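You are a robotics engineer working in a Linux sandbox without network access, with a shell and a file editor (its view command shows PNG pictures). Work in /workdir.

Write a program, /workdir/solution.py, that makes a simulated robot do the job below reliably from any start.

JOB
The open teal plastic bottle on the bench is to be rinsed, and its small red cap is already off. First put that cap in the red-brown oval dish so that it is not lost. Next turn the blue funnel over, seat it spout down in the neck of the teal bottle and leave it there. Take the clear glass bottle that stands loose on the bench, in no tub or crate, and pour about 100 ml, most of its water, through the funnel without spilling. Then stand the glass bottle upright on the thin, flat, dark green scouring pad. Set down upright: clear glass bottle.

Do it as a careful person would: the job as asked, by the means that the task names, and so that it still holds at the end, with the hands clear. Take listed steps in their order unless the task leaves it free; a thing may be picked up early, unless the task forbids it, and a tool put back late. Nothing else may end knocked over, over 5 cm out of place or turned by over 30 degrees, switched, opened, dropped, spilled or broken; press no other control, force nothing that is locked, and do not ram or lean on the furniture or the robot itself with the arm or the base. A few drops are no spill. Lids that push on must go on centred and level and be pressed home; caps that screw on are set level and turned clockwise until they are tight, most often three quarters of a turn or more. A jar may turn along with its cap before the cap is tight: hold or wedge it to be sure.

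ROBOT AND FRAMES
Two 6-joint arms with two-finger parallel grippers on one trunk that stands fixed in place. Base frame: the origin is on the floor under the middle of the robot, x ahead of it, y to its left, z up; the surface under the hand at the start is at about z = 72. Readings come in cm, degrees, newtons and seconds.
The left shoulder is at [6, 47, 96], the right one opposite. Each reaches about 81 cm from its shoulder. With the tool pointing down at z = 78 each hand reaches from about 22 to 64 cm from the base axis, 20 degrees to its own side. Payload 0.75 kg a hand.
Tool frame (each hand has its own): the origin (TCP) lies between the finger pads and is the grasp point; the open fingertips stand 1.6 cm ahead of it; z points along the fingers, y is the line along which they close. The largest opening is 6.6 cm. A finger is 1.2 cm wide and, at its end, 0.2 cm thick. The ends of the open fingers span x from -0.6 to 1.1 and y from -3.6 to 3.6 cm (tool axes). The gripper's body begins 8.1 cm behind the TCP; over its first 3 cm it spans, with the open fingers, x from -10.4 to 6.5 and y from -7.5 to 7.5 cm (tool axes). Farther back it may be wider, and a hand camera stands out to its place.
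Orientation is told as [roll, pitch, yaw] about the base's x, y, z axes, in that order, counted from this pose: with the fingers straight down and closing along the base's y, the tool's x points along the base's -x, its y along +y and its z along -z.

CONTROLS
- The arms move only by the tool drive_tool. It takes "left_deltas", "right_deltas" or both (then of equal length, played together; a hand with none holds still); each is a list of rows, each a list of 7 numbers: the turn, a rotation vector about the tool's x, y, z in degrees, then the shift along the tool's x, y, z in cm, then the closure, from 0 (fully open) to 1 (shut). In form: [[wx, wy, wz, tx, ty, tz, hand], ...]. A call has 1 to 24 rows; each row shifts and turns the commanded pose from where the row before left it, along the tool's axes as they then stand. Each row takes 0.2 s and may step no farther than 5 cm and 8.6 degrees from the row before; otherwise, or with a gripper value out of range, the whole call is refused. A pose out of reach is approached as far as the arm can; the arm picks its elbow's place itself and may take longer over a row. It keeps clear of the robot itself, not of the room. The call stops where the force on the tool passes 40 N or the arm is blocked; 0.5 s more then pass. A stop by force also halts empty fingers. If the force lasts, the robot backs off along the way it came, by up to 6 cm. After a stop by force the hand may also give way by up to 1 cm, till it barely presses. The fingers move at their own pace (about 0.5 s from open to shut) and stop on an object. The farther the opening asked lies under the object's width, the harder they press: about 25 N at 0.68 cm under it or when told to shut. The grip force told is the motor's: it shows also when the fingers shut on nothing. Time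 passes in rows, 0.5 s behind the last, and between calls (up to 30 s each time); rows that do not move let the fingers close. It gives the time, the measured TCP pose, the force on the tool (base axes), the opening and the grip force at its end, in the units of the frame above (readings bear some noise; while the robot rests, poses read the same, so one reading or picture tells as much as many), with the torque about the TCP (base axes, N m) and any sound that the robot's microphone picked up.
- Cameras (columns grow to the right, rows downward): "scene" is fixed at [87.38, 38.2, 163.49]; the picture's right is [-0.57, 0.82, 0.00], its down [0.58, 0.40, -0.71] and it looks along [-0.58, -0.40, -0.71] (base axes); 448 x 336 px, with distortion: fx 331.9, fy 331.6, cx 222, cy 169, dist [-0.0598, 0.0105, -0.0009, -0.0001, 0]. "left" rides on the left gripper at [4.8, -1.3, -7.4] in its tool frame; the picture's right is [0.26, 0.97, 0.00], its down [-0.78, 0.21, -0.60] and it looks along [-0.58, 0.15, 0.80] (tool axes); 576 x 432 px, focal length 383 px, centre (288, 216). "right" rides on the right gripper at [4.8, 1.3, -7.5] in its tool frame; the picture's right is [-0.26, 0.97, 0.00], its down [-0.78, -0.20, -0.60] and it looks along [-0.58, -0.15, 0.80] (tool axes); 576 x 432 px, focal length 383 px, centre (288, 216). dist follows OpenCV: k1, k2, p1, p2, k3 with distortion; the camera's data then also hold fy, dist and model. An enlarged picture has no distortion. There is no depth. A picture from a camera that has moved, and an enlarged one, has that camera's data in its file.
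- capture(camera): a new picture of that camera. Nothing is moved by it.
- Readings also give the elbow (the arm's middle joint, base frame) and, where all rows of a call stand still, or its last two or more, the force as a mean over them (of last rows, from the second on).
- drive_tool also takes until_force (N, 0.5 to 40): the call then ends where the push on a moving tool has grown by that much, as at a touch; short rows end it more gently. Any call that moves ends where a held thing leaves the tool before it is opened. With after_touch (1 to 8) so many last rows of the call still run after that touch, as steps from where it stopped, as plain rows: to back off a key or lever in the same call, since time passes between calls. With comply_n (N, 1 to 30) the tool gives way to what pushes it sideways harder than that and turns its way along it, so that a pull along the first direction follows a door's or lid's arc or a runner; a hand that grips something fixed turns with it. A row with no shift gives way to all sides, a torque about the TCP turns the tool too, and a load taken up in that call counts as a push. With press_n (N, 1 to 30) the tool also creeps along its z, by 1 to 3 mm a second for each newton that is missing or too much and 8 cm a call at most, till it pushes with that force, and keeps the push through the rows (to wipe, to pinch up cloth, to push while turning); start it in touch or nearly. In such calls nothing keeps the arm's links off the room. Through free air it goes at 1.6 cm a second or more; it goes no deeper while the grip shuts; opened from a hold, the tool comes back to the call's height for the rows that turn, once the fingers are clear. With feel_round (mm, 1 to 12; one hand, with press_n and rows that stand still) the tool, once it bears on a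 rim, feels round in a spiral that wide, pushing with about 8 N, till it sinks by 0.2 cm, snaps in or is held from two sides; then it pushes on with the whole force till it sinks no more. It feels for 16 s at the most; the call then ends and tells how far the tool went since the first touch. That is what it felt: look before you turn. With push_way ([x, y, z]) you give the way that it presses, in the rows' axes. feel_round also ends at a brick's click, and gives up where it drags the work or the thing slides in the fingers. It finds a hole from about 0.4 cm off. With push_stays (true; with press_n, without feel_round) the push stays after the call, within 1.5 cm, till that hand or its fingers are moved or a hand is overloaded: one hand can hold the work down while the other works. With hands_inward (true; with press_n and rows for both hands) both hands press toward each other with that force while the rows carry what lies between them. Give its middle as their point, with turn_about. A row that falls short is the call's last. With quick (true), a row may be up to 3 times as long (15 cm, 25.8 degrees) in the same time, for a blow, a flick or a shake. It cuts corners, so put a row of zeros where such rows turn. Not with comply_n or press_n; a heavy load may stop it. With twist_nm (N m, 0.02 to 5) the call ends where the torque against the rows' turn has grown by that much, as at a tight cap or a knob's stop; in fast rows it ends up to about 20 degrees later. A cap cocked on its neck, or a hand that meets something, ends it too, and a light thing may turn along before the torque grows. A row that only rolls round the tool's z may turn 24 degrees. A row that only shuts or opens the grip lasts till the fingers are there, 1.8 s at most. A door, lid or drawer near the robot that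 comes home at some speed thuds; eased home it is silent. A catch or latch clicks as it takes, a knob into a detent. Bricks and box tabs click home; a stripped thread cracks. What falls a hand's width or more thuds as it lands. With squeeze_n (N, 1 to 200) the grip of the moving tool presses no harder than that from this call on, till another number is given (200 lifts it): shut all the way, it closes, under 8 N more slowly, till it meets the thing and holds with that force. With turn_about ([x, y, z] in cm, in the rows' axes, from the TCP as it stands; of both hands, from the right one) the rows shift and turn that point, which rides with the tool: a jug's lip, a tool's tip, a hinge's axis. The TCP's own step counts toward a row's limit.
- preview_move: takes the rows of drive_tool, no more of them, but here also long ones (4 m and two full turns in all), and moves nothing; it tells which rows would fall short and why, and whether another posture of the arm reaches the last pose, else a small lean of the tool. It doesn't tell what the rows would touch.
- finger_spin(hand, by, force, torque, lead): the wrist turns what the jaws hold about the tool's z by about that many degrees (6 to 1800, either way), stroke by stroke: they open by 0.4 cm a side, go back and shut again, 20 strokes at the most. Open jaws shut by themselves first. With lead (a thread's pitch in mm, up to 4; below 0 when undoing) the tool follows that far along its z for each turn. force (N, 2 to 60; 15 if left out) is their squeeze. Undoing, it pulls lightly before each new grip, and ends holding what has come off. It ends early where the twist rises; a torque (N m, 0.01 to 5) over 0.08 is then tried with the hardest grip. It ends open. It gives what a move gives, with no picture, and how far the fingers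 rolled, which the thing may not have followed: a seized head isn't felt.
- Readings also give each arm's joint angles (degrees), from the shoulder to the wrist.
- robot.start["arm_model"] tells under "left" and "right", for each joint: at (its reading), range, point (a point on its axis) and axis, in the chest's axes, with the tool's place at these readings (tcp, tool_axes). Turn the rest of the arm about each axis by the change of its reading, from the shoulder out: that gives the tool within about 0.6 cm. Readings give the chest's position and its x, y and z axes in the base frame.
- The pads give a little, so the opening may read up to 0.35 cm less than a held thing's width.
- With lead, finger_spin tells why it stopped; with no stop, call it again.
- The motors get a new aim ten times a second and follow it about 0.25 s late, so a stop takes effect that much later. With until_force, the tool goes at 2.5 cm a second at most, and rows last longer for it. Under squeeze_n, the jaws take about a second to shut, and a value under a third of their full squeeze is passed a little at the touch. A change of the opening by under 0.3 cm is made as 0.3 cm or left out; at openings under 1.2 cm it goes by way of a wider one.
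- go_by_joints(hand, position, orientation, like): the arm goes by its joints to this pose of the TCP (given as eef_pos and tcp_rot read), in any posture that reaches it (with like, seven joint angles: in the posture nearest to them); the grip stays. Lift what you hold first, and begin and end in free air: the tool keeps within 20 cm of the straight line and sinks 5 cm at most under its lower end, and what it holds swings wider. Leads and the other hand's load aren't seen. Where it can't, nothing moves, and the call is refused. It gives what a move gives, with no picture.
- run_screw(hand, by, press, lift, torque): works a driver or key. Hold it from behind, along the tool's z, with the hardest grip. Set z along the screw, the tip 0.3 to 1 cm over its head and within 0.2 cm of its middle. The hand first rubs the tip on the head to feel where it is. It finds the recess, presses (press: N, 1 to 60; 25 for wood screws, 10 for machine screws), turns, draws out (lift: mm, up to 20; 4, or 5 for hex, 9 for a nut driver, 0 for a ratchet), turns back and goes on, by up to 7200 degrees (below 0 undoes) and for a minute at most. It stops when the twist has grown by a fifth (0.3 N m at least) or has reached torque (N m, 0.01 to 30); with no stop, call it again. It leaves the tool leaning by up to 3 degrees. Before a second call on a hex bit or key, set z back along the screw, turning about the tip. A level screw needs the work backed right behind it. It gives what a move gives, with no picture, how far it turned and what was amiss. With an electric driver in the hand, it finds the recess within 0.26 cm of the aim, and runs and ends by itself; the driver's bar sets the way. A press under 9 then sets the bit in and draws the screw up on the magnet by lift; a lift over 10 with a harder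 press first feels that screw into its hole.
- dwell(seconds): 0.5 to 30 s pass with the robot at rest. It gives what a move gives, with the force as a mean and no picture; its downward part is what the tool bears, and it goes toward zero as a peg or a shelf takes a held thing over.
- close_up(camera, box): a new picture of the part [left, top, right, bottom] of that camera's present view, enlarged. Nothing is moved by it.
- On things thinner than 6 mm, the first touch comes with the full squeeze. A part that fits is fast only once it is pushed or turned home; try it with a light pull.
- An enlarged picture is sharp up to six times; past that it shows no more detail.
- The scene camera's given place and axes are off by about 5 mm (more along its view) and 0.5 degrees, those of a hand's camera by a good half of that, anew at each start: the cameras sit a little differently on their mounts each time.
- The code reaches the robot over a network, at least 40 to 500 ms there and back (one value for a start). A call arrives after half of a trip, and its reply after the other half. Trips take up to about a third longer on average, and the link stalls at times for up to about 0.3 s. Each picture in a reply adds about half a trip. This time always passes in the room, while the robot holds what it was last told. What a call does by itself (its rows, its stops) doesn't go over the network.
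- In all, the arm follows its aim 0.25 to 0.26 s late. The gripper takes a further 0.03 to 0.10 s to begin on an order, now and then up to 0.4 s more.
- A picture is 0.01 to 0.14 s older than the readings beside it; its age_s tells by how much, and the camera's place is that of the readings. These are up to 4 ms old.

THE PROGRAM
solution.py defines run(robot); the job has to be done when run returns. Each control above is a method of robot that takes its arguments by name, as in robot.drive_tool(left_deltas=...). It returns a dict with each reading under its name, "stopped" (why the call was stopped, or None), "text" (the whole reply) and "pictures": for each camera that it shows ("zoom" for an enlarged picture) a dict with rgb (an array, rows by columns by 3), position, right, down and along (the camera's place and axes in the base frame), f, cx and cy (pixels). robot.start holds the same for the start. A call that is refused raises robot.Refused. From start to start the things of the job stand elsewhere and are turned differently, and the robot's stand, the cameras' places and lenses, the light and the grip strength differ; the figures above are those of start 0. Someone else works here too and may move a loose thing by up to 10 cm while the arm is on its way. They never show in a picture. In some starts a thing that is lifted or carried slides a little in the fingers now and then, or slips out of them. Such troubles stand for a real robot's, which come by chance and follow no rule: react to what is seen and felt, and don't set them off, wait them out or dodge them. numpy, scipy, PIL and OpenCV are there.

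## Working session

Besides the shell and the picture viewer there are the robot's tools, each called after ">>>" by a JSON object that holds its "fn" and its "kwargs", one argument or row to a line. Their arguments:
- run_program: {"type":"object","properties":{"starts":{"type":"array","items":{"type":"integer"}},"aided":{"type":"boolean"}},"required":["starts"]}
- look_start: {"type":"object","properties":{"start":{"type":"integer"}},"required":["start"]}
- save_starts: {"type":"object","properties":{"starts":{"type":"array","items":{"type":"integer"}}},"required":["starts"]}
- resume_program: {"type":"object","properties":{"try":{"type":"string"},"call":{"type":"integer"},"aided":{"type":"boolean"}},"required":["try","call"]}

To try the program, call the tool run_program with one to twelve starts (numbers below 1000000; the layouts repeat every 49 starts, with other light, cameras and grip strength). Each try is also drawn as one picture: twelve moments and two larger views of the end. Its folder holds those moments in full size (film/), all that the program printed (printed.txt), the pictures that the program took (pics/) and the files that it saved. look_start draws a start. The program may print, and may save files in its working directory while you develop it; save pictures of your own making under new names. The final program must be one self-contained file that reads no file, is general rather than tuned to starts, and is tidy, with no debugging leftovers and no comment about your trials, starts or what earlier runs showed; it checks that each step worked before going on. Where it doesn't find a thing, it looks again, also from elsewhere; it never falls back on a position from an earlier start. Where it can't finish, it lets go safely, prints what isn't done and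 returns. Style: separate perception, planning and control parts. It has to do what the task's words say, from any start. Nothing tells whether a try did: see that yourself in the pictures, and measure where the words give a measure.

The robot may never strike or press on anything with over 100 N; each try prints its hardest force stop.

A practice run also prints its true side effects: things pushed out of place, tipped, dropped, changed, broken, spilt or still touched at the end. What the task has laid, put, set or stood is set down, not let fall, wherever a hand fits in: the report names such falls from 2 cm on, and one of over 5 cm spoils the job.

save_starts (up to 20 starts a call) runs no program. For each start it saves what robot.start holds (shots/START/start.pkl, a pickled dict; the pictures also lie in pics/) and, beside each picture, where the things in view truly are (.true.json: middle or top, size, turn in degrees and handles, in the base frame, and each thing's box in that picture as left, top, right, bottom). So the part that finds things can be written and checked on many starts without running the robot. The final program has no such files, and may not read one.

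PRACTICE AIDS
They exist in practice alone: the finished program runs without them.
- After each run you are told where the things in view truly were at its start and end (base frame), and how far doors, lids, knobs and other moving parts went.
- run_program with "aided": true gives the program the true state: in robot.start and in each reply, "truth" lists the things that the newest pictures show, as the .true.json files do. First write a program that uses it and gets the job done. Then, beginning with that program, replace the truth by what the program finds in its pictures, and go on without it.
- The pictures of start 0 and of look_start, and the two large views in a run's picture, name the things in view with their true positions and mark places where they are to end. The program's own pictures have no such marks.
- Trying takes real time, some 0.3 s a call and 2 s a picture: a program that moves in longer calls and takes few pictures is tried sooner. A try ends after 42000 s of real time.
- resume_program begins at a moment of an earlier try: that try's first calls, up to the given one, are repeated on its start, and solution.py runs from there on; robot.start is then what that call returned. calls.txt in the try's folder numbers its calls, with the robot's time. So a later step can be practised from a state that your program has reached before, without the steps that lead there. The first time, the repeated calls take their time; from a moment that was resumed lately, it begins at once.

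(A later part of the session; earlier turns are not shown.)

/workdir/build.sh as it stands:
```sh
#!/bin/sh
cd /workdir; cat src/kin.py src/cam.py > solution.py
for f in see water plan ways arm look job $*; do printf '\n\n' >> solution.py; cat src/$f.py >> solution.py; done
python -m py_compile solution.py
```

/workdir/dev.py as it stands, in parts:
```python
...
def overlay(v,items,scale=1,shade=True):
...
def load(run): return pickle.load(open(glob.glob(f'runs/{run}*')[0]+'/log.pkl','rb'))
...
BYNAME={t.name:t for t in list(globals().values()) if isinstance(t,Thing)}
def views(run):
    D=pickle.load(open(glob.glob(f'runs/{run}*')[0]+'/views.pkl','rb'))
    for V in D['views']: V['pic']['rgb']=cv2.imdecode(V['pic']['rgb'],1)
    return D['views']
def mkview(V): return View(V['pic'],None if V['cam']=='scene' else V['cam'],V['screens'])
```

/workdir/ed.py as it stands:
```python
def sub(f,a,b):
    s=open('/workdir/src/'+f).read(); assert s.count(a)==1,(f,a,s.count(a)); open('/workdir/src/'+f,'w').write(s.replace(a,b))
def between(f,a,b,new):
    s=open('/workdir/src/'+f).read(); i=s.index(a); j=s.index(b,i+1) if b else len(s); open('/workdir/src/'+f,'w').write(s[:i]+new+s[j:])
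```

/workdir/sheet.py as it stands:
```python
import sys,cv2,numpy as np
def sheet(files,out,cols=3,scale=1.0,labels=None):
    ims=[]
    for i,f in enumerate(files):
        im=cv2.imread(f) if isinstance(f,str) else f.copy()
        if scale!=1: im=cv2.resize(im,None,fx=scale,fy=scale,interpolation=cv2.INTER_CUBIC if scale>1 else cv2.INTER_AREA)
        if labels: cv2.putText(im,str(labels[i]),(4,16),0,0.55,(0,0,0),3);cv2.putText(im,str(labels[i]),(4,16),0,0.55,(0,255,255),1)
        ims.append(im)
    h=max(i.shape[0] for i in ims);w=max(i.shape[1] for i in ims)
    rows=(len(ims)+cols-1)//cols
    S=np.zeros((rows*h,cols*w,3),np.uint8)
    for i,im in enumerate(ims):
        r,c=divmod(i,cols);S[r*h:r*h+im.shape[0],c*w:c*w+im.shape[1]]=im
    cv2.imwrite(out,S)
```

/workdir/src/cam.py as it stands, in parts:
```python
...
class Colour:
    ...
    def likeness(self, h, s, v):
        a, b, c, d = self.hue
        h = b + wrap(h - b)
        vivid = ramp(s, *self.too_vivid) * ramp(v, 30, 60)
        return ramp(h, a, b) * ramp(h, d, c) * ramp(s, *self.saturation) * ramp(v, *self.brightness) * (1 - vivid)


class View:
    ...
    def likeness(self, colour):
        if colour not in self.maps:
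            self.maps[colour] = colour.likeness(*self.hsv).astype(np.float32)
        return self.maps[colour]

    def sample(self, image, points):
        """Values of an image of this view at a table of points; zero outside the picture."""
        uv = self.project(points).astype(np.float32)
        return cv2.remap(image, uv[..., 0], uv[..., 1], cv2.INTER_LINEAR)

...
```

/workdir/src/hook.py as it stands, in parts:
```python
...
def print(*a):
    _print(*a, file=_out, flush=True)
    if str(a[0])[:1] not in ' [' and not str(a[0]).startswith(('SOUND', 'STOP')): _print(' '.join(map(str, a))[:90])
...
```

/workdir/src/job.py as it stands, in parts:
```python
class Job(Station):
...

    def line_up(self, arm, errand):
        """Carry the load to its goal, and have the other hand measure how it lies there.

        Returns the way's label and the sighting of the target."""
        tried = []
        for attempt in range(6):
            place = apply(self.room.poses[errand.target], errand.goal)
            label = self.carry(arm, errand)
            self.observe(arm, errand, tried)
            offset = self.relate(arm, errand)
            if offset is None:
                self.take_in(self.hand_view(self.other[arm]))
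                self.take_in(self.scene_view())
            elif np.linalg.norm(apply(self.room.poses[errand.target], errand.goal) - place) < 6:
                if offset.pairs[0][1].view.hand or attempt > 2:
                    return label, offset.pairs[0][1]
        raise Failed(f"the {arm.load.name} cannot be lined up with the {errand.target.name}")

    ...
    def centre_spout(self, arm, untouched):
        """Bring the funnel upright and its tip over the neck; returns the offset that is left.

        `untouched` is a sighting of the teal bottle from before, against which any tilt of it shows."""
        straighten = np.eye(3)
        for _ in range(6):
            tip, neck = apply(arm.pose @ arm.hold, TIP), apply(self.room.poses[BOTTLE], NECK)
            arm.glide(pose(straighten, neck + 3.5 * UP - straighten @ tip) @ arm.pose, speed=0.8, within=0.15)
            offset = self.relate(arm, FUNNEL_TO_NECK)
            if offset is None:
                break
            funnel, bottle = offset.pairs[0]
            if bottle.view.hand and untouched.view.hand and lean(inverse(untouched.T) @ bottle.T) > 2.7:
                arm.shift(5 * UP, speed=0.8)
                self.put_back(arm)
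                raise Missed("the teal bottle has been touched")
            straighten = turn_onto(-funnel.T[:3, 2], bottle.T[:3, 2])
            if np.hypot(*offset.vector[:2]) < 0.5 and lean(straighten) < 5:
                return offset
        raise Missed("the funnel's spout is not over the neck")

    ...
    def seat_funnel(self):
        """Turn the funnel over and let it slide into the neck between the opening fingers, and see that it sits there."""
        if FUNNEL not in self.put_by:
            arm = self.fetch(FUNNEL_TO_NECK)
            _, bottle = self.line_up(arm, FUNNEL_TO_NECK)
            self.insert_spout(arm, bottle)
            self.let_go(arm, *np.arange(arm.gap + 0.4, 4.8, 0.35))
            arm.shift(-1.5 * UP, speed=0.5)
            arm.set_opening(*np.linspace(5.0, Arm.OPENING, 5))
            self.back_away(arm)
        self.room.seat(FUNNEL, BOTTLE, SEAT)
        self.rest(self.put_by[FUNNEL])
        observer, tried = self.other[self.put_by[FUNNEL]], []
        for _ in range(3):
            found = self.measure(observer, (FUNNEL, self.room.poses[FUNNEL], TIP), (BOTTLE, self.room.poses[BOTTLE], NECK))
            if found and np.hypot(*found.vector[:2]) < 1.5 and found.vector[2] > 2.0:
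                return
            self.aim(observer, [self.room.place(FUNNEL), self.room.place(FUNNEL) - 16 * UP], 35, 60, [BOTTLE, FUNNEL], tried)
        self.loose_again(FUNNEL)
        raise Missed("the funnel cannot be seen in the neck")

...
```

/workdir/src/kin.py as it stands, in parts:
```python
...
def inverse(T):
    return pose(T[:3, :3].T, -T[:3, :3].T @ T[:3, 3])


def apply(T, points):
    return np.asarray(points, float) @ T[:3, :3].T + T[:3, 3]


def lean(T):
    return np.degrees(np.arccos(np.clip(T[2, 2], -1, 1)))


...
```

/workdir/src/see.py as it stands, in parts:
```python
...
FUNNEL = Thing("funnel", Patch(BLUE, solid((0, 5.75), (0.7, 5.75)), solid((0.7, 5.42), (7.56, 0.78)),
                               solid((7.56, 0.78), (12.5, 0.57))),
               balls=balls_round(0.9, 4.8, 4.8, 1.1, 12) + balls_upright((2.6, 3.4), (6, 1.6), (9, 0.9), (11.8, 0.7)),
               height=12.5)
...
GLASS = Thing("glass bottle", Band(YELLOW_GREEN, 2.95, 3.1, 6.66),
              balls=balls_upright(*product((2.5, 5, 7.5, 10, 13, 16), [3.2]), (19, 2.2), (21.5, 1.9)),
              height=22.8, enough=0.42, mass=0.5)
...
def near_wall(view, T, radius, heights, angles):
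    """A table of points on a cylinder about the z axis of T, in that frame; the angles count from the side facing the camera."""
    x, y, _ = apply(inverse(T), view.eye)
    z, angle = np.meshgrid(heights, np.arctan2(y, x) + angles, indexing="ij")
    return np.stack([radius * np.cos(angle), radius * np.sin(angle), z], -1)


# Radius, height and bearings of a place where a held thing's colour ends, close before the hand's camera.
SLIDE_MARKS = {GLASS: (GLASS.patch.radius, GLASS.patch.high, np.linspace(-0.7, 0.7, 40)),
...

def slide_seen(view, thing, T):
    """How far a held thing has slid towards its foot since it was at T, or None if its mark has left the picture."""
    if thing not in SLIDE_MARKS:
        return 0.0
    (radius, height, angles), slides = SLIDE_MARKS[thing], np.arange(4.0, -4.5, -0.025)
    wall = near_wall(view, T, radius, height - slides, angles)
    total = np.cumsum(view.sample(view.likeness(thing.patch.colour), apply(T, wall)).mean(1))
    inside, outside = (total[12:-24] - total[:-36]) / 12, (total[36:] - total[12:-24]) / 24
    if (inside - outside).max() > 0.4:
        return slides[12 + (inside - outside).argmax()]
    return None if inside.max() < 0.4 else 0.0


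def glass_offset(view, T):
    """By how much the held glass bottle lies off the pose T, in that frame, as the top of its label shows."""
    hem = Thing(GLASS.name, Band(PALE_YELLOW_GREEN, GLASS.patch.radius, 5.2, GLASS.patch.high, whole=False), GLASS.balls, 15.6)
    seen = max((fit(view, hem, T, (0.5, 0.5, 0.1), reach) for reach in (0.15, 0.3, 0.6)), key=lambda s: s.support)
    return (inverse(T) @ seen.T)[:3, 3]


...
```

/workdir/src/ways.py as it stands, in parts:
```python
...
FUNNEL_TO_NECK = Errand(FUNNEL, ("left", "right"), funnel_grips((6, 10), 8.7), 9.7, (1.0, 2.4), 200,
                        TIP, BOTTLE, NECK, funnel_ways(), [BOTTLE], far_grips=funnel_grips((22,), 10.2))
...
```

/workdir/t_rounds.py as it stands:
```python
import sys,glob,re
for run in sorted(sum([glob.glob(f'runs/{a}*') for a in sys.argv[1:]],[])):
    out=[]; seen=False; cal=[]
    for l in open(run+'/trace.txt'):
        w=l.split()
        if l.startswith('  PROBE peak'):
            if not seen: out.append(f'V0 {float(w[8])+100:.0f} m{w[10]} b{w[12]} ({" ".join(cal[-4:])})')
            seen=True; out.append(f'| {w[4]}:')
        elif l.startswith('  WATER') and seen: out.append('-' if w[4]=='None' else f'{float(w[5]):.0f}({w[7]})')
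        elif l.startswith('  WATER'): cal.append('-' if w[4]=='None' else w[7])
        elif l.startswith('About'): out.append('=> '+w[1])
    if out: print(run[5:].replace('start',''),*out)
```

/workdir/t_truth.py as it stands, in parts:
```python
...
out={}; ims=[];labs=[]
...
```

View /workdir/tmp/a.png

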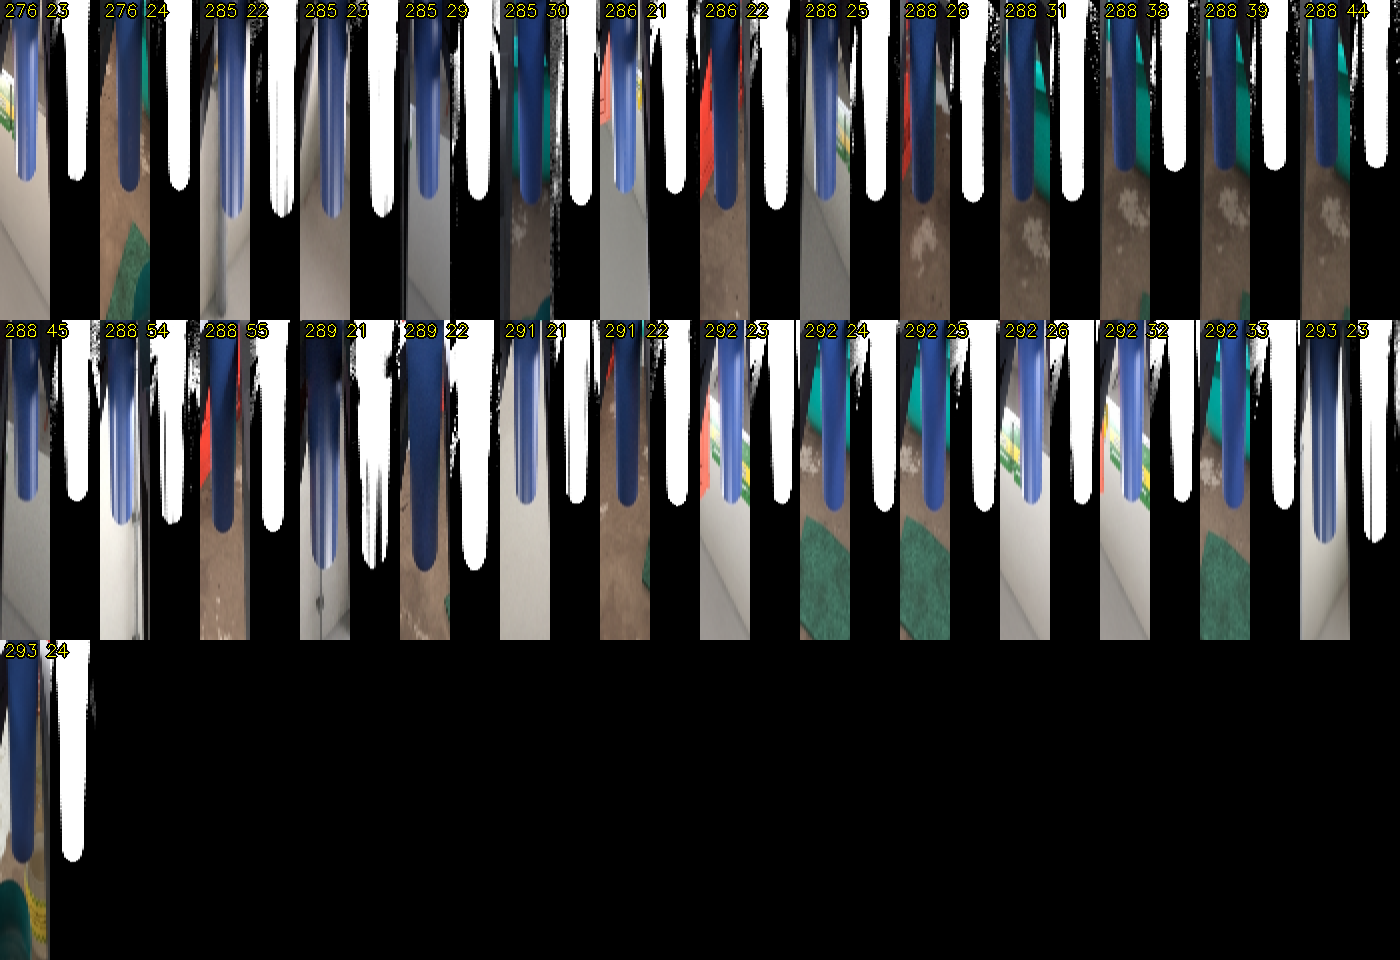

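```bash
cd /workdir && python - <<'E'
from ed import *
between('see.py','# Radius, height and bearings of a place','def glass_offset(','''def slide_seen(view, thing, T):
    """How far a held thing has slid towards its foot since it was at T, or None if that cannot be seen.

    It shows in where the glass bottle's label or the funnel's spout ends. The cap has no room to slide."""
    slides = np.arange(4.5, -4.5, -0.025)
    if thing is GLASS:
        strip, lines = near_wall(view, T, GLASS.patch.radius, GLASS.patch.high - slides, np.linspace(-0.7, 0.7, 40)), 40
    elif thing is FUNNEL:
        strip, lines = near_wall(view, T, 0.57, FUNNEL.height - slides, 0.0) + np.linspace([0, -1.2, 0], [0, 1.2, 0], 25), 5
    else:
        return 0.0
    colour = np.sort(view.sample(view.likeness(thing.patch.colour), apply(T, strip)), 1)[:, -lines:].mean(1)
    total = np.cumsum(colour)
    edge = (total[12:-24] - total[:-36]) / 12 - (total[36:] - total[12:-24]) / 24
    return slides[12 + edge.argmax()] if edge.max() > 0.4 else None


''')
sub('job.py','''    def line_up(self, arm, errand):
        """Carry the load to its goal, and have the other hand measure how it lies there.

        Returns the way's label and the sighting of the target."""''','''    def line_up(self, arm, errand, support=0.0):
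        """Carry the load to its goal, and have the other hand measure how it lies there.

        Returns the way's label and the sighting of the target, which is to have this `support` if it can."""''')
sub('job.py','''                if offset.pairs[0][1].view.hand or attempt > 2:
                    return label, offset.pairs[0][1]''','''                target = offset.pairs[0][1]
                if target.view.hand and target.support > support or attempt > 2:
                    return label, target''')
sub('job.py','self.line_up(arm, FUNNEL_TO_NECK)','self.line_up(arm, FUNNEL_TO_NECK, 0.8)')
sub('job.py','''            if bottle.view.hand and untouched.view.hand and lean(inverse(untouched.T) @ bottle.T) > 2.7:''',
'''            if all(s.view.hand and s.support > 0.7 for s in (untouched, bottle)) and lean(inverse(untouched.T) @ bottle.T) > 2.7:''')
E
cat > t_slide3.py <<'E'
from dev import *
for run in sorted(glob.glob('runs/04[4-9]*')):
    D=pickle.load(open(run+'/views.pkl','rb'))['views']; out=[]
    for i,V in enumerate(D):
        if V['seen'] and V['seen'][0][0]=='hand' and V['seen'][0][1]=='funnel':
            V['pic']['rgb']=cv2.imdecode(V['pic']['rgb'],1); v=mkview(V); T=V['seen'][0][4]
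            s=slide_seen(v,BYNAME[V['seen'][0][1]],T); out.append('None' if s is None else f"{inverse(V['hold'])[2,3]+s:.2f}")
    print(run[5:],*out)
E
python t_slide3.py; grep -h "in hand glass" runs/044*/trace.txt | awk '{printf "%s ", $10} END {print ""}' | fold -w 200; sed -n '/\] pour/,$p' runs/044_start288/trace.txt | grep -v " track \| spot \|WATER" | cut -c1-170 | head -50; python t_rounds.py 044; python t_truth.py 044
```

```text
044_start276 9.25 9.02
044_start285 8.40 8.40 8.72 8.57
044_start286 8.91 8.51
044_start288 8.70 8.70 8.73 9.45 9.48 9.53 9.20 8.63 8.43
044_start289 7.56 7.49
044_start291 9.16 9.14
044_start292 9.21 9.04 9.04 9.19 9.25 9.07
044_start293 8.20 8.18
-0.02 -0.07 0.1 -0.05 -0.02 0.03 0.0 0.0 0.0 0.0 -0.02 -0.02 0.23 -0.02 0.03 -0.15 0.18 0.58 0.0 0.0 -0.02 -0.07 -0.02 0.0 0.0 0.0 -0.02 0.0 0.25 0.0 0.05 -0.05 -0.25 0.4 -0.02 0.05 0.05 0.0 0.03 -0.0
2 0.03 -0.02 0.05 -0.05 0.0 0.03 0.0 0.0 0.0 -0.02 0.03 -0.02 0.0 0.0 0.1 None None 2.08 0.0 -0.02 -0.02 0.0 0.0 0.03 -0.02 0.0 0.0 -0.02 0.05 -0.02 0.0 0.03 -0.02 0.0 0.05 0.18 -0.02 0.05 0.03 0.0 0.
15 0.03 -0.02 0.03 -0.02 -0.02 0.05 -0.02 0.0 0.03 -0.02 0.0 0.93 0.28 0.05 -0.17 -0.05 0.08 -0.02 0.03 0.03 -0.02 0.0 0.0 0.03 -0.05 0.0 0.0 0.03 0.0 0.03 -0.1 0.13 -0.1 0.33 -0.02 0.03 -0.02 0.0 0.0
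 -0.02 0.03 -0.02 0.0 0.03 0.0 -0.02 0.0 0.03 0.0 0.0 0.05 0.0 0.03 0.0 0.23 -0.02 0.0 -0.02 0.0 0.03 0.0 0.0 0.0 -0.02 0.03 -0.02 0.03 0.0 0.0 -0.22 0.25 0.05 
[391s c205] pour
  plan right 0.5 [  0. -11.  78.   0. 112.   0.] [26.2 46.  44.5 37.3 24.2] 0.0s
  plan right 5.6 [ -23.   39.  125. -108.  -74.   16.] [20.8 46.   4.4 12.4 14. ] 1.4s
[395s c206] pick right glass bottle
[395s c206] inspect right glass bottle
  plan right 0.8 [ 32. -28. 138.  -1.  55.   2.] [11.8 46.  22.2 13.7 32.2] 0.2s
  plan right 5.3 [-21.  37. 147. -80. -71.  -4.] [19.1 46.   4.4  5.6 21.1] 2.0s
[407s c209] close_in right glass bottle   
  v72 c227 in hand glass bottle: height 7.82 slide None gap 5.44
[427s c227] set_down right 
  v73 c228 in hand glass bottle: height 11.00 slide None gap 5.44
STOP 229 stopped in row 5 (right hand): the force on the tool changed by as much as  ('right', [40.78, -27.8, 87.46], [-3.4, -0.3, -5.7], [6.5, 19.4, 0.0, 141.5, -60.6, -
  OFFPATH right [  6.  19. 141. -61. -60.  19.] -> [[6.0, 21.0, 140.0, -61.0, -60.0, 17.0], [7.0, 23.0, 140.0, -59.0, -61.0, 15.0], [7.0, 25.0, 140.0, -58.0, -62.0, 13.0]
STOP 230 stopped in row 3 (right hand): the force on the tool changed by as much as  ('right', [40.67, -27.71, 87.26], [2.0, 2.4, -3.5], [6.6, 19.8, 0.0, 141.4, -60.7, -6
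  OFFPATH right [  6.  19. 142. -61. -60.  18.] -> [[7.0, 21.0, 140.0, -60.0, -61.0, 16.0], [7.0, 23.0, 140.0, -59.0, -62.0, 14.0], [7.0, 26.0, 140.0, -58.0, -62.0, 12.0]
[430s c230] let_go right    
Trying again: the glass bottle has slid in the fingers.
[438s c234] pour
  plan right 2.5 [  0. -11.  78.   0. 112.   0.] [26.5 46.  44.5 37.3 24.2] 0.0s
  plan right 5.6 [ -22.   39.  126. -107.  -74.   15.] [20.1 46.   4.4 12.3 14.5] 1.9s
[446s c236] pick right glass bottle
[446s c236] inspect right glass bottle
  plan right 0.9 [ 34. -27. 137.  -1.  55.   5.] [11.8 46.  22.2 13.7 32.7] 0.2s
  plan right 5.3 [-23.  37. 137. -96. -70.   7.] [20.1 46.   4.4  9.1 17.5] 1.4s
[458s c239] close_in right glass bottle   
  v78 c258 in hand glass bottle: height 7.71 slide 2.08 gap 5.47
  plan right 3.1 [  11.   16.   71. -118.  -53.  110.] [ 9.  46.  35.5 36.4 19.5] 0.1s
[480s c258] line_up right glass bottle
  plan right 3.1 [  11.   16.   71. -118.  -53.  110.] [ 9.  46.  35.5 36.4 19.5] 0.1s
  v79 c261 in hand glass bottle: height 9.79 slide 0.0 gap 5.47
  plan left 2.6 [57. 13. 54.  2. 73. -3.] [19.7 20.6 46.6 36.8 14.3] 0.1s
  OFFSET glass bottle -> funnel [-16.05   9.32  -5.05] expected [-14.53   8.4   -5.52]
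  v82 c268 in hand glass bottle: height 9.79 slide -0.02 gap 5.47
  v83 c271 in hand glass bottle: height 9.76 slide -0.02 gap 5.47
  v84 c274 in hand glass bottle: height 9.74 slide 0.0 gap 5.47
  v85 c277 in hand glass bottle: height 9.74 slide 0.0 gap 5.47
  v86 c280 in hand glass bottle: height 9.74 slide 0.03 gap 5.47
  v87 c283 in hand glass bottle: height 9.76 slide -0.02 gap 5.47
  v88 c286 in hand glass bottle: height 9.74 slide 0.0 gap 5.47
  still there True (1.6,)
  PROBE peak true tilt 92.8 left 124.3 wanted 24.3 misread 0.5 bias -0.03
  v90 c295 in hand glass bottle: height 9.74 slide 0.0 gap 5.47
  v91 c298 in hand glass bottle: height 9.74 slide -0.02 gap 5.47
  still there True (1.6,)
  PROBE peak true tilt 94.0 left 82.3 wanted 24.3 misread 0.5 bias -0.03
  v93 c308 in hand glass bottle: height 9.71 slide 0.05 gap 5.44
  v94 c311 in hand glass bottle: height 9.76 slide -0.02 gap 5.44
  still there True (1.6,)
  PROBE peak true tilt 95.4 left 51.8 wanted 24.3 misread 0.5 bias -0.03
  v96 c321 in hand glass bottle: height 9.74 slide 0.0 gap 5.44
044_276 V0 124 m0.5 b-0.09 (0.5 0.0 0.5 -3.1) | 93.9: 41(0.0) 40(0.0) | 93.4: 34(0.0) 36(1.0) | 95.0: 23(2.0) 23(1.0) => 98
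044_285 V0 124 m0.5 b0.05 (0.5 0.5 0.0 -2.1) | 93.9: 60(2.5) 55(2.5) | 94.8: 26(2.5) 29(2.5) => 99
044_286 V0 124 m-1.0 b0.04 (-1.0 -1.0 -0.5 -1.2) | 92.8: 81(-2.0) 81(-2.5) | 93.9: 42(1.0) 43(0.5) | 94.6: 37(-0.5) 34(0.5) | 95.4: 27(-0.5) 26(-0.5) => 99
044_288 V0 124 m0.5 b-0.03 (0.5 0.5 0.5 -1.0) | 92.8: 82(-1.5) 80(-1.5) | 94.0: 51(-1.0) 50(-0.5) | 95.4: 34(-0.5) 34(-0.5) | 95.3: 27(-0.5) 28(-1.0) => 96
044_289 V0 124 m3.5 b0.26 (3.5 4.0 2.5 -2.2) | 93.4: 72(4.5) 70(4.5) | 94.4: 41(5.5) 40(5.5) | 94.8: 32(5.0) 33(5.5) => 102
044_291 V0 124 m1.2 b0.11 (1.0 2.0 1.5 -3.5) | 93.2: 45(0.7) 46(3.2) | 92.9: 36(2.7) 18(3.2) 44(0.8) | 93.9: 28(2.7) 28(2.2) => 100
044_292 V0 124 m1.2 b-0.23 (1.5 0.5 1.0 -4.7) | 94.0: 50(0.8) 51(0.2) | 95.1: 25(2.8) 27(1.8) | 95.5: 21(2.2) 20(1.7) | 95.6: - 19(1.8) 17(2.2) => 98
044_293 V0 124 m3.0 b0.09 (3.0 3.0 4.0 -3.3) | 93.4: 51(4.5) 58(3.0) | 94.2: 36(3.5) 37(3.0) | 94.7: 33(1.5) 29(3.0) => 96
```

View /workdir/tmp/a.png

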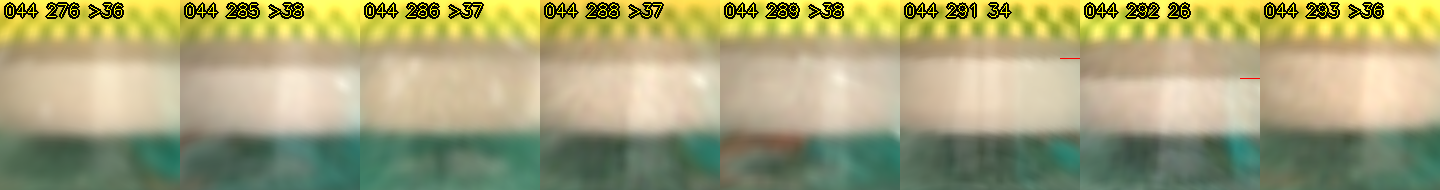

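```bash
cd /workdir && python - <<'E'
from dev import *
ims=[];labs=[]
for r in ('044_start286','043_start286','043_start287','044_start276'):
    VV=views(r); V=[v for v in VV if v.get('tag')=='end'][0]; ims.append(overlay(mkview(V),[],shade=False)); labs.append(r)
    W=[v for v in VV if v['seen'] and v['seen'][0][0]=='hand' and v['seen'][0][4][2,2]<0.3]
    for V in W[-2:]: ims.append(overlay(mkview(V),[],shade=False)); labs.append(r)
sheet(ims,'tmp/a.png',3,0.8,labs)
E
```

```text
(no output)
```

View /workdir/tmp/a.png

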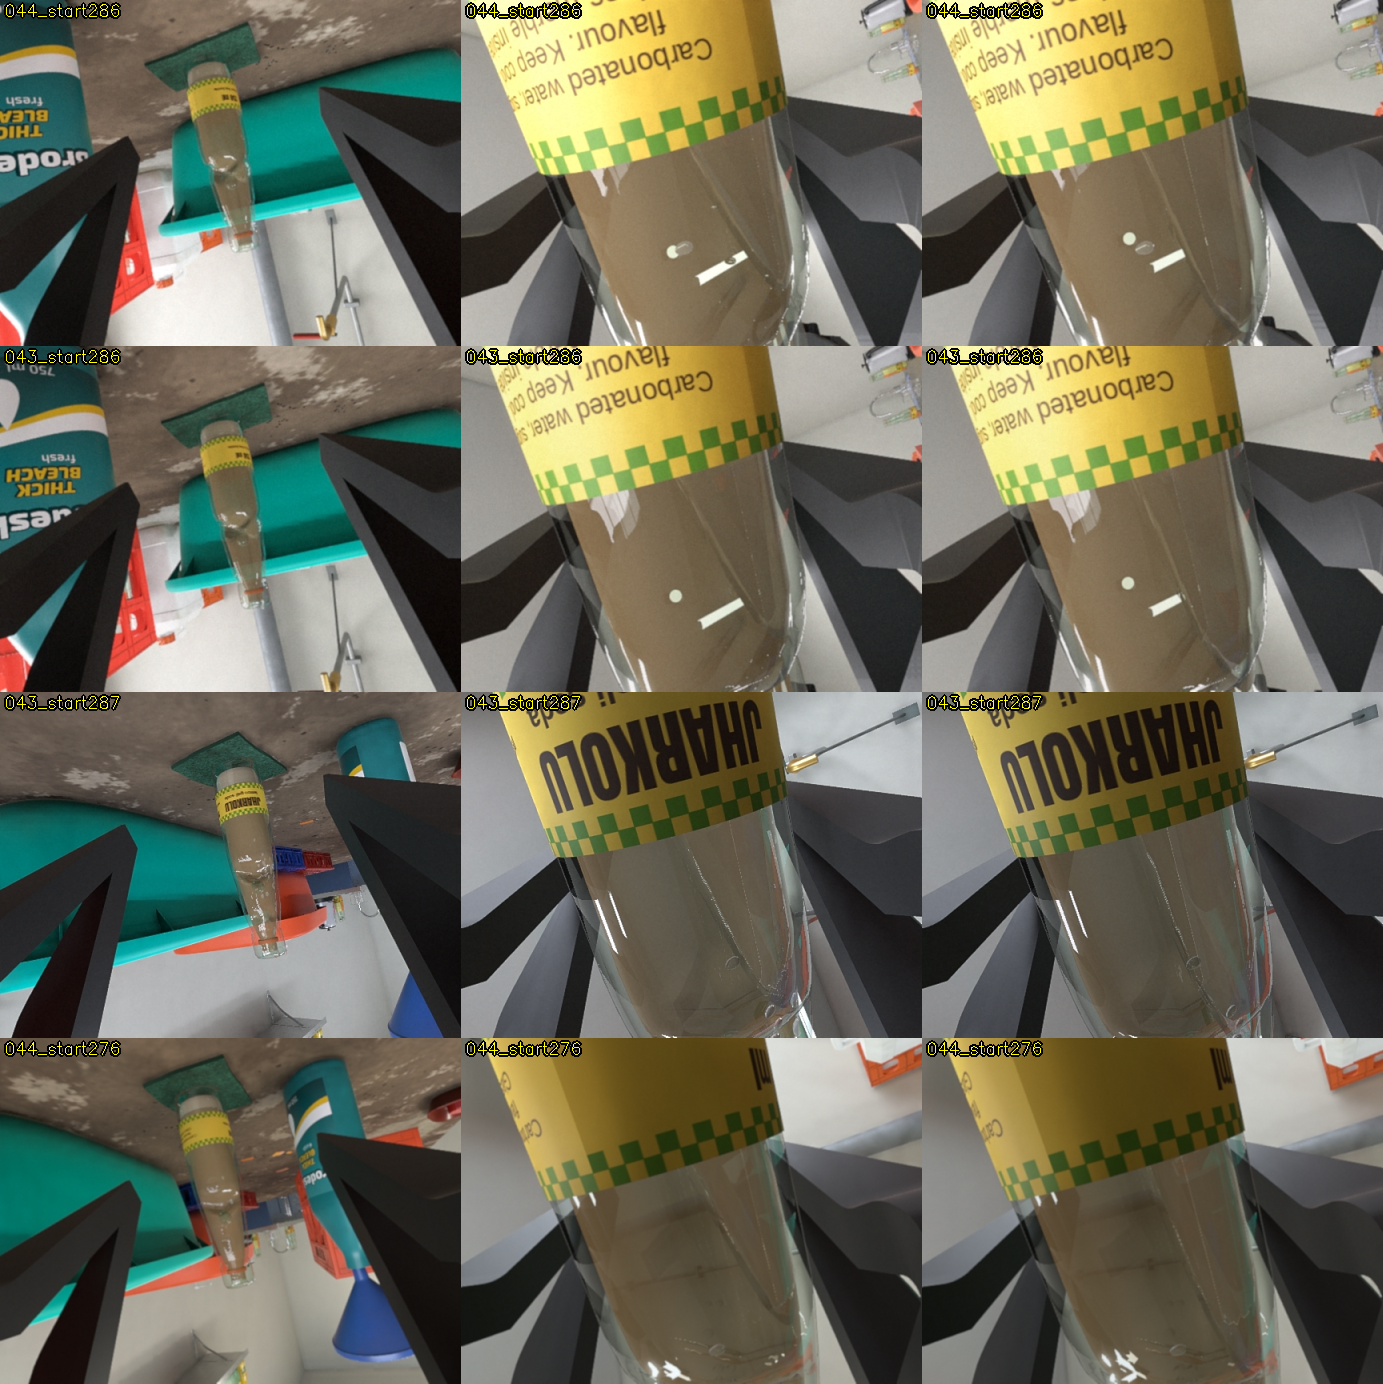

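```bash
cd /workdir && ./build.sh hook && python rehearse.py 3,43 && mkdir -p old/v8 && cp src/*.py old/v8/; awk 'length>130' src/{kin,cam,see,water,plan,ways,arm,look,job}.py
```

```text
 3 ok  378s llr   (15)
43 ok  356s llr   (13)
bad 0
```

>>> {"fn": "run_program", "kwargs": {
  "starts": [294,295,296,297,298,299,300,301,302,303,304,305]
}}

```text
start 294: the program ran to its end; ended at 892 s after 493 calls; force stops 0; side effects: none; picture: runs/045_start294/film.png
truly, at the start (base frame, cm): 
truly, at the end (base frame, cm): 
truly, parts that move: marble slides from 0 (shut) to 53 (open) mm: -0 at the start, -0 to -0 on the way, -0 at the end
Trying again: the funnel's spout has not gone into the neck.
Trying again: the funnel's spout has not gone into the neck.
Trying again: the funnel's spout has not gone into the neck.
Trying again: the funnel's spout has not gone into the neck.
Trying again: the funnel's spout has not gone into the neck.
Trying again: the funnel has slid in the fingers.
Trying again: the glass bottle has slid in the fingers.
Trying again: the glass bottle has slid in the fingers.
About 98 ml are poured.
The job is done.

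start 295: the program ran to its end; ended at 449 s after 248 calls; force stops 0; side effects: none; picture: runs/045_start295/film.png
truly, at the start (base frame, cm): 
truly, at the end (base frame, cm): 
About 99 ml are poured.
The job is done.

start 296: the program ran to its end; ended at 400 s after 238 calls; force stops 0; side effects: none; picture: runs/045_start296/film.png
truly, at the start (base frame, cm): 
truly, at the end (base frame, cm): 
About 99 ml are poured.
The job is done.

start 297: the program ran to its end; ended at 572 s after 294 calls; force stops 0; side effects: none; picture: runs/045_start297/film.png
truly, at the start (base frame, cm): 
truly, at the end (base frame, cm): 
About 99 ml are poured.
The job is done.

start 298: the program ran to its end; ended at 440 s after 251 calls; force stops 0; side effects: none; picture: runs/045_start298/film.png
truly, at the start (base frame, cm): 
truly, at the end (base frame, cm): 
About 102 ml are poured.
The job is done.

start 299: the program ran to its end; ended at 379 s after 232 calls; force stops 0; side effects: none; picture: runs/045_start299/film.png
truly, at the start (base frame, cm): lid middle [32.0, 15.0, 73.4], turned -90.0 degrees; soap dish middle [25.5, 30.5, 73.5], turned -39.0 degrees; funnel middle [45.6, 34.9, 78.2], turned -116.0 degrees; thick bleach bottle middle [39.1, -2.0, 85.1], turned 14.0 degrees; dirty bottle middle [42.4, -21.3, 83.4], turned 22.0 degrees; scouring pad middle [61.1, -3.6, 72.3], its own corners [[57.5, 3.5, 72.3], [55.7, -8.8, 72.3], [64.4, -10.7, 72.5], [66.1, 1.7, 72.3]], 100% lying open; clean bottle middle [57.5, -51.6, 84.2], turned 9.0 degrees; clean bottle middle [59.6, -44.7, 84.2], turned 128.0 degrees
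truly, at the end (base frame, cm): 
About 97 ml are poured.
The job is done.

start 300: the program ran to its end; ended at 511 s after 255 calls; force stops 0; side effects: none; picture: runs/045_start300/film.png
truly, at the start (base frame, cm): 
truly, at the end (base frame, cm): 
Trying again: the dish is not where it was.
About 98 ml are poured.
The job is done.

start 301: the program ran to its end; ended at 1053 s after 573 calls; force stops 0; side effects: loose bottle was dropped, not set down; picture: runs/045_start301/film.png
truly, at the start (base frame, cm): 
truly, at the end (base frame, cm): 
About 101 ml are poured.
Trying again: the glass bottle cannot be seen standing on the pad.
Trying again: the glass bottle cannot be seen standing on the pad.
Trying again: the glass bottle cannot be seen standing on the pad.
Trying again: the glass bottle cannot be seen standing on the pad.
Trying again: the glass bottle cannot be seen standing on the pad.
Trying again: the glass bottle cannot be seen standing on the pad.
Trying again: the glass bottle cannot be seen standing on the pad.
Not done: stand the glass bottle on the pad.

start 302: the program ran to its end; ended at 400 s after 245 calls; force stops 0; side effects: none; picture: runs/045_start302/film.png
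truly, at the start (base frame, cm): lid middle [27.0, 10.0, 73.4], turned -90.0 degrees; soap dish middle [25.8, 30.1, 73.5], turned 63.0 degrees; funnel middle [49.7, 13.7, 78.2], turned 75.0 degrees; thick bleach bottle middle [39.8, -10.1, 85.1], turned -23.0 degrees; dirty bottle middle [22.3, -28.2, 83.4], turned -18.0 degrees; scouring pad middle [56.1, -8.6, 72.3], its own corners [[52.5, -1.5, 72.3], [50.7, -13.8, 72.3], [59.4, -15.7, 72.5], [61.1, -3.3, 72.3]], 100% lying open; clean bottle middle [52.5, -56.6, 84.2], turned 9.0 degrees; clean bottle middle [54.6, -49.7, 84.2], turned 128.0 degrees
truly, at the end (base frame, cm): 
About 100 ml are poured.
The job is done.

start 303: the program ran to its end; ended at 393 s after 241 calls; force stops 0; side effects: none; picture: runs/045_start303/film.png
truly, at the start (base frame, cm): 
truly, at the end (base frame, cm): 
About 101 ml are poured.
The job is done.

start 304: the program ran to its end; ended at 419 s after 256 calls; force stops 0; side effects: none; picture: runs/045_start304/film.png
truly, at the start (base frame, cm): 
truly, at the end (base frame, cm): 
Trying again: the funnel's spout has not gone into the neck.
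About 101 ml are poured.
The job is done.

start 305: the program ran to its end; ended at 509 s after 240 calls; force stops 0; side effects: none; picture: runs/045_start305/film.png
truly, at the start (base frame, cm): lid middle [32.0, 10.0, 73.4], turned -90.0 degrees; soap dish middle [26.9, 29.8, 73.5], turned -94.0 degrees; funnel middle [46.2, 25.9, 78.2], turned -81.0 degrees; thick bleach bottle middle [53.0, 6.0, 85.1], turned 5.0 degrees; dirty bottle middle [30.6, -30.1, 83.4], turned 93.0 degrees; scouring pad middle [61.1, -8.6, 72.3], its own corners [[57.5, -1.5, 72.3], [55.7, -13.8, 72.3], [64.4, -15.7, 72.5], [66.1, -3.3, 72.3]], 100% lying open; clean bottle middle [57.5, -56.6, 84.2], turned 9.0 degrees; clean bottle middle [59.6, -49.7, 84.2], turned 128.0 degrees
truly, at the end (base frame, cm): 
About 99 ml are poured.
The job is done.
```

```bash
cd /workdir; sed -n '/stand_glass/,$p' runs/045_start301/trace.txt | cut -c1-190 | head -120
```

```text
[348s c200] stand_glass
  plan left 0.7 [  0. -11.  78.   0. 112.   0.] [41.9 46.  44.5 37.3  8.5] 0.0s
  v58 c202 in hand glass bottle: height 8.03 slide 0.32 gap 4.92
  plan right 6.1 [ 25.  37.  94. -74. -43.  50.] [13.8 46.   8.8 26.7 26.6] 0.2s
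[352s c202] line_up right glass bottle
  plan right 6.1 [ 25.  37.  94. -74. -43.  50.] [13.8 46.   8.8 26.7 26.6] 0.2s
  v59 c204 in hand glass bottle: height 8.36 slide 0.42 gap 4.85
  plan left 0.8 [52. 27. 79. -4. 49.  9.] [ 6.7 10.8 19.7 22.2 21.7] 0.2s
  v60 c206 left track glass bottle: [ 55.01 -11.27  76.6 ] ax [ 0.16 -0.09  0.98] sup 0.80 vis 1.00 
  v60 c206 left track scouring pad: [51.3  -4.35 76.55] ax [0.01 0.03 1.  ] sup 0.51 vis 0.93 
  v61 c207 scene track glass bottle: [ 54.54 -14.69  79.53] ax [-0.01  0.05  1.  ] sup 0.62 vis 1.00 
  v61 c207 scene track scouring pad: NONE
  OFFSET glass bottle -> scouring pad [-3.71  6.93  0.46] expected [ 2.13  6.45 -7.34]
  plan left 0.9 [  0. -11.  78.   0. 112.   0.] [41.9 46.  44.5 37.3  8.5] 0.0s
  plan right 0.2 [ 30.  20. 105. -78. -39.  58.] [ 7.3 46.  16.6 26.7 31. ] 0.2s
  v62 c210 in hand glass bottle: height 8.78 slide -0.05 gap 4.85
  plan left 1.9 [ 49.   9.  87.   5.  59. -13.] [11.3 14.4 29.8 24.9 22.9] 0.1s
  v63 c212 left track glass bottle: [ 48.18 -11.54  82.98] ax [ 0.19 -0.06  0.98] sup 0.78 vis 1.00 
  v63 c212 left track scouring pad: [49.02 -2.35 79.  ] ax [-0.01  0.01  1.  ] sup 0.53 vis 0.93 
  v64 c213 scene track glass bottle: [ 48.81 -13.52  87.08] ax [0.02 0.07 1.  ] sup 0.62 vis 1.00 
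  v64 c213 scene track scouring pad: NONE
  OFFSET glass bottle -> scouring pad [ 0.83  9.19 -3.49] expected [ 1.99  6.71 -5.82]
  v65 c217 in hand glass bottle: height 8.73 slide -0.0 gap 4.85
  v66 c218 left track glass bottle: [49.07 -2.34 83.55] ax [ 0.17 -0.12  0.98] sup 0.81 vis 1.00 
  v66 c218 left track scouring pad: NONE
  v67 c219 scene track glass bottle: [49.22 -7.   84.41] ax [0.05 0.23 0.97] sup 0.70 vis 1.00 
  v67 c219 scene track scouring pad: NONE
  OFFSET glass bottle -> scouring pad None expected [ 0.03 -0.06 -4.03]
[388s c221] let_go right    
  v68 c226 left track glass bottle: NONE
  v68 c226 left track scouring pad: NONE
  v69 c227 scene track glass bottle: [49.23 -2.91 75.3 ] ax [0.01 0.05 1.  ] sup 0.62 vis 1.00 
  v69 c227 scene track scouring pad: NONE
  OFFSET glass bottle -> scouring pad None expected [ 0.03 -0.13  0.79]
  plan left 0.8 [  0. -11.  78.   0. 112.   0.] [41.9 46.  44.5 37.3  8.5] 0.0s
  plan right 2.1 [ 39.  21.  69.   9.  78. -37.] [ 4.8 46.  29.  28.8 34.3] 0.1s
  v70 c231 right track glass bottle: [49.67 -3.52 72.28] ax [-0.08  0.    1.  ] sup 0.75 vis 1.00 
  v70 c231 right track scouring pad: NONE
  v71 c232 scene track glass bottle: [49.15 -3.19 74.86] ax [0.02 0.06 1.  ] sup 0.61 vis 1.00 
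  v71 c232 scene track scouring pad: NONE
  OFFSET glass bottle -> scouring pad None expected [ 0.03 -0.13  0.79]
  plan right 0.8 [  0. -11.  78.   0. 112.   0.] [30.5 46.  44.5 37.3 25.8] 0.0s
  plan left 2.0 [ 29.  22.  78.  28.  66. -69.] [12.2 46.  25.2 29.1 15.1] 0.1s
  v72 c236 left track glass bottle: [46.1  -3.74 72.32] ax [0.1  0.   0.99] sup 0.60 vis 1.00 
  v72 c236 left track scouring pad: [51.73 -2.7  79.27] ax [0.01 0.   1.  ] sup 0.47 vis 1.00 
  v73 c237 scene track glass bottle: [49.13 -3.2  74.67] ax [0.02 0.04 1.  ] sup 0.63 vis 1.00 
  v73 c237 scene track scouring pad: NONE
  OFFSET glass bottle -> scouring pad [5.64 1.04 7.45] expected [ 0.03 -0.13  0.79]
  plan left 1.1 [  0. -11.  78.   0. 112.   0.] [41.9 46.  44.5 37.3  8.5] 0.0s
  plan right 2.9 [ 43.   3.  76.   4.  86. -17.] [ 5.  46.  38.3 31.4 39.6] 0.1s
  v74 c240 right track glass bottle: [50.34 -3.13 73.17] ax [-0.1  -0.02  1.  ] sup 0.76 vis 1.00 
  v74 c240 right track scouring pad: NONE
  v75 c241 scene track glass bottle: [49.05 -3.62 73.99] ax [0.02 0.05 1.  ] sup 0.62 vis 1.00 
  v75 c241 scene track scouring pad: NONE
  OFFSET glass bottle -> scouring pad None expected [ 0.03 -0.13  0.79]
Trying again: the glass bottle cannot be seen standing on the pad.
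[428s c241] stand_glass
  plan right 0.6 [  0. -11.  78.   0. 112.   0.] [30.5 46.  44.5 37.3 25.8] 0.0s
  plan right 19.0 [ 34.  40. 124. -30. -55.   9.] [ 3.7 46.   4.4 12.6 34.7] 2.0s
  plan left 29.6 [ 48.  40. 121.  -2. -51.   1.] [ 8.3 46.   4.4  8.4 18.8] 2.4s
[432s c242] pick right glass bottle
[432s c242] inspect right glass bottle
  plan right 0.9 [ 34.  24.  77.  13.  71. -60.] [ 8.  46.  22.3 26.8 31.2] 0.1s
  v76 c244 right spot oval dish: [41.54 42.5  72.05] ax [0.06 0.18 0.98] sup 0.63 vis 1.00 
  v76 c244 right spot glass bottle: [48.61 -3.43 71.94] ax [-0.08 -0.02  1.  ] sup 0.77 vis 1.00 
  plan right 20.0 [ 41.  38. 129. -10. -57.   2.] [ 1.5 46.   4.4  8.9 36.6] 2.4s
[449s c245] close_in right glass bottle   
  v77 c247 right track glass bottle: [46.32 -2.55 73.37] ax [-0.09  0.03  1.  ] sup 0.98 vis 0.81 
  v78 c252 right track glass bottle: [46.84 -2.59 73.57] ax [-0.09  0.03  1.  ] sup 1.00 vis 1.00 
  v79 c255 right track glass bottle: [47.21 -2.85 73.42] ax [-0.09  0.04  1.  ] sup 0.99 vis 0.82 
  v80 c265 in hand glass bottle: height 7.66 slide 0.32 gap 5.31
  plan right 0.9 [ 33.  19. 103. -79. -35.  62.] [ 4.7 46.  18.9 26.8 33.4] 0.2s
[472s c265] line_up right glass bottle
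  plan right 0.9 [ 33.  19. 103. -79. -35.  62.] [ 4.7 46.  18.9 26.8 33.4] 0.2s
  v81 c268 in hand glass bottle: height 7.99 slide 1.92 gap 5.21
  plan left 0.8 [ 49.  17.  83.   6.  55. -14.] [ 9.9  6.6 25.7 23.9 21.7] 0.2s
  v82 c270 left track glass bottle: [48.56 -6.45 84.18] ax [ 0.11 -0.21  0.97] sup 0.94 vis 1.00 
  v82 c270 left track scouring pad: [50.13 -3.35 77.93] ax [0.   0.01 1.  ] sup 0.51 vis 0.97 
  v83 c271 scene track glass bottle: [ 48.14 -10.13  83.77] ax [ 0.02 -0.19  0.98] sup 0.94 vis 1.00 
  v83 c271 scene track scouring pad: NONE
  OFFSET glass bottle -> scouring pad [ 1.57  3.1  -5.75] expected [ 2.18  6.87 -3.32]
  v84 c274 in hand glass bottle: height 9.91 slide -0.05 gap 5.21
  v85 c275 left track glass bottle: [49.8  -3.13 82.31] ax [ 0.08 -0.27  0.96] sup 0.93 vis 1.00 
  v85 c275 left track scouring pad: NONE
  v86 c276 scene track glass bottle: [49.86 -5.82 83.46] ax [-0.02 -0.23  0.97] sup 0.93 vis 1.00 
  v86 c276 scene track scouring pad: NONE
  OFFSET glass bottle -> scouring pad None expected [ 0.03 -0.21 -4.13]
[493s c278] let_go right    
  v87 c283 left track glass bottle: NONE
  v87 c283 left track scouring pad: NONE
  v88 c284 scene track glass bottle: [50.04 -5.51 71.56] ax [0.01 0.03 1.  ] sup 0.79 vis 1.00 
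  v88 c284 scene track scouring pad: NONE
  OFFSET glass bottle -> scouring pad None expected [0.03 0.02 0.63]
  plan left 0.8 [  0. -11.  78.   0. 112.   0.] [41.5 46.  44.5 37.3  8.5] 0.0s
  plan right 2.0 [  27.    6.  106. -151.  -50.  117.] [ 8.9 46.  22.8 23.8 29.9] 0.2s
  v89 c287 right track glass bottle: [46.82 -5.18 71.28] ax [-0.03  0.06  1.  ] sup 0.89 vis 1.00 
  v89 c287 right track scouring pad: NONE
  v90 c288 scene track glass bottle: [50.15 -4.65 73.47] ax [0.01 0.05 1.  ] sup 0.69 vis 1.00 
  v90 c288 scene track scouring pad: NONE
  OFFSET glass bottle -> scouring pad None expected [0.03 0.02 0.63]
  plan right 3.0 [  0. -11.  78.   0. 112.   0.] [30.5 46.  44.5 37.3 25.8] 0.0s
  plan left 3.0 [51. 13. 68.  2. 84. -9.] [12.  42.8 35.9 28.9 23.2] 0.1s
  v91 c292 left track glass bottle: NONE
  v91 c292 left track scouring pad: NONE
  v92 c293 scene track glass bottle: [50.04 -5.62 71.39] ax [0.   0.03 1.  ] sup 0.76 vis 1.00 
  v92 c293 scene track scouring pad: NONE
  OFFSET glass bottle -> scouring pad None expected [0.03 0.02 0.63]
  plan left 0.7 [  0. -11.  78.   0. 112.   0.] [41.5 46.  44.5 37.3  8.5] 0.0s
  plan right 1.9 [ 33.   8.  83.  10.  77. -43.] [ 7.6 46.  31.2 28.7 33. ] 0.1s
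  v93 c296 right track glass bottle: [50.42 -4.45 72.42] ax [-0.08  0.    1.  ] sup 0.79 vis 1.00 
  v93 c296 right track scouring pad: NONE
  v94 c297 scene track glass bottle: [50.15 -4.75 73.26] ax [0.01 0.05 1.  ] sup 0.68 vis 1.00 
  v94 c297 scene track scouring pad: NONE
  OFFSET glass bottle -> scouring pad None expected [0.03 0.02 0.63]
Trying again: the glass bottle cannot be seen standing on the pad.
[532s c297] stand_glass
  plan right 0.8 [  0. -11.  78.   0. 112.   0.] [30.5 46.  44.5 37.3 25.8] 0.0s
  plan right 10.0 [ 29.  38. 129. -34. -59.   7.] [ 5.8 46.   4.4 12.  32.1] 2.4s
  plan left 44.6 [ 53.  42. 115.   4. -47.  -2.] [ 8.7 46.   4.4  7.8 21.1] 2.3s
[536s c298] pick right glass bottle
```

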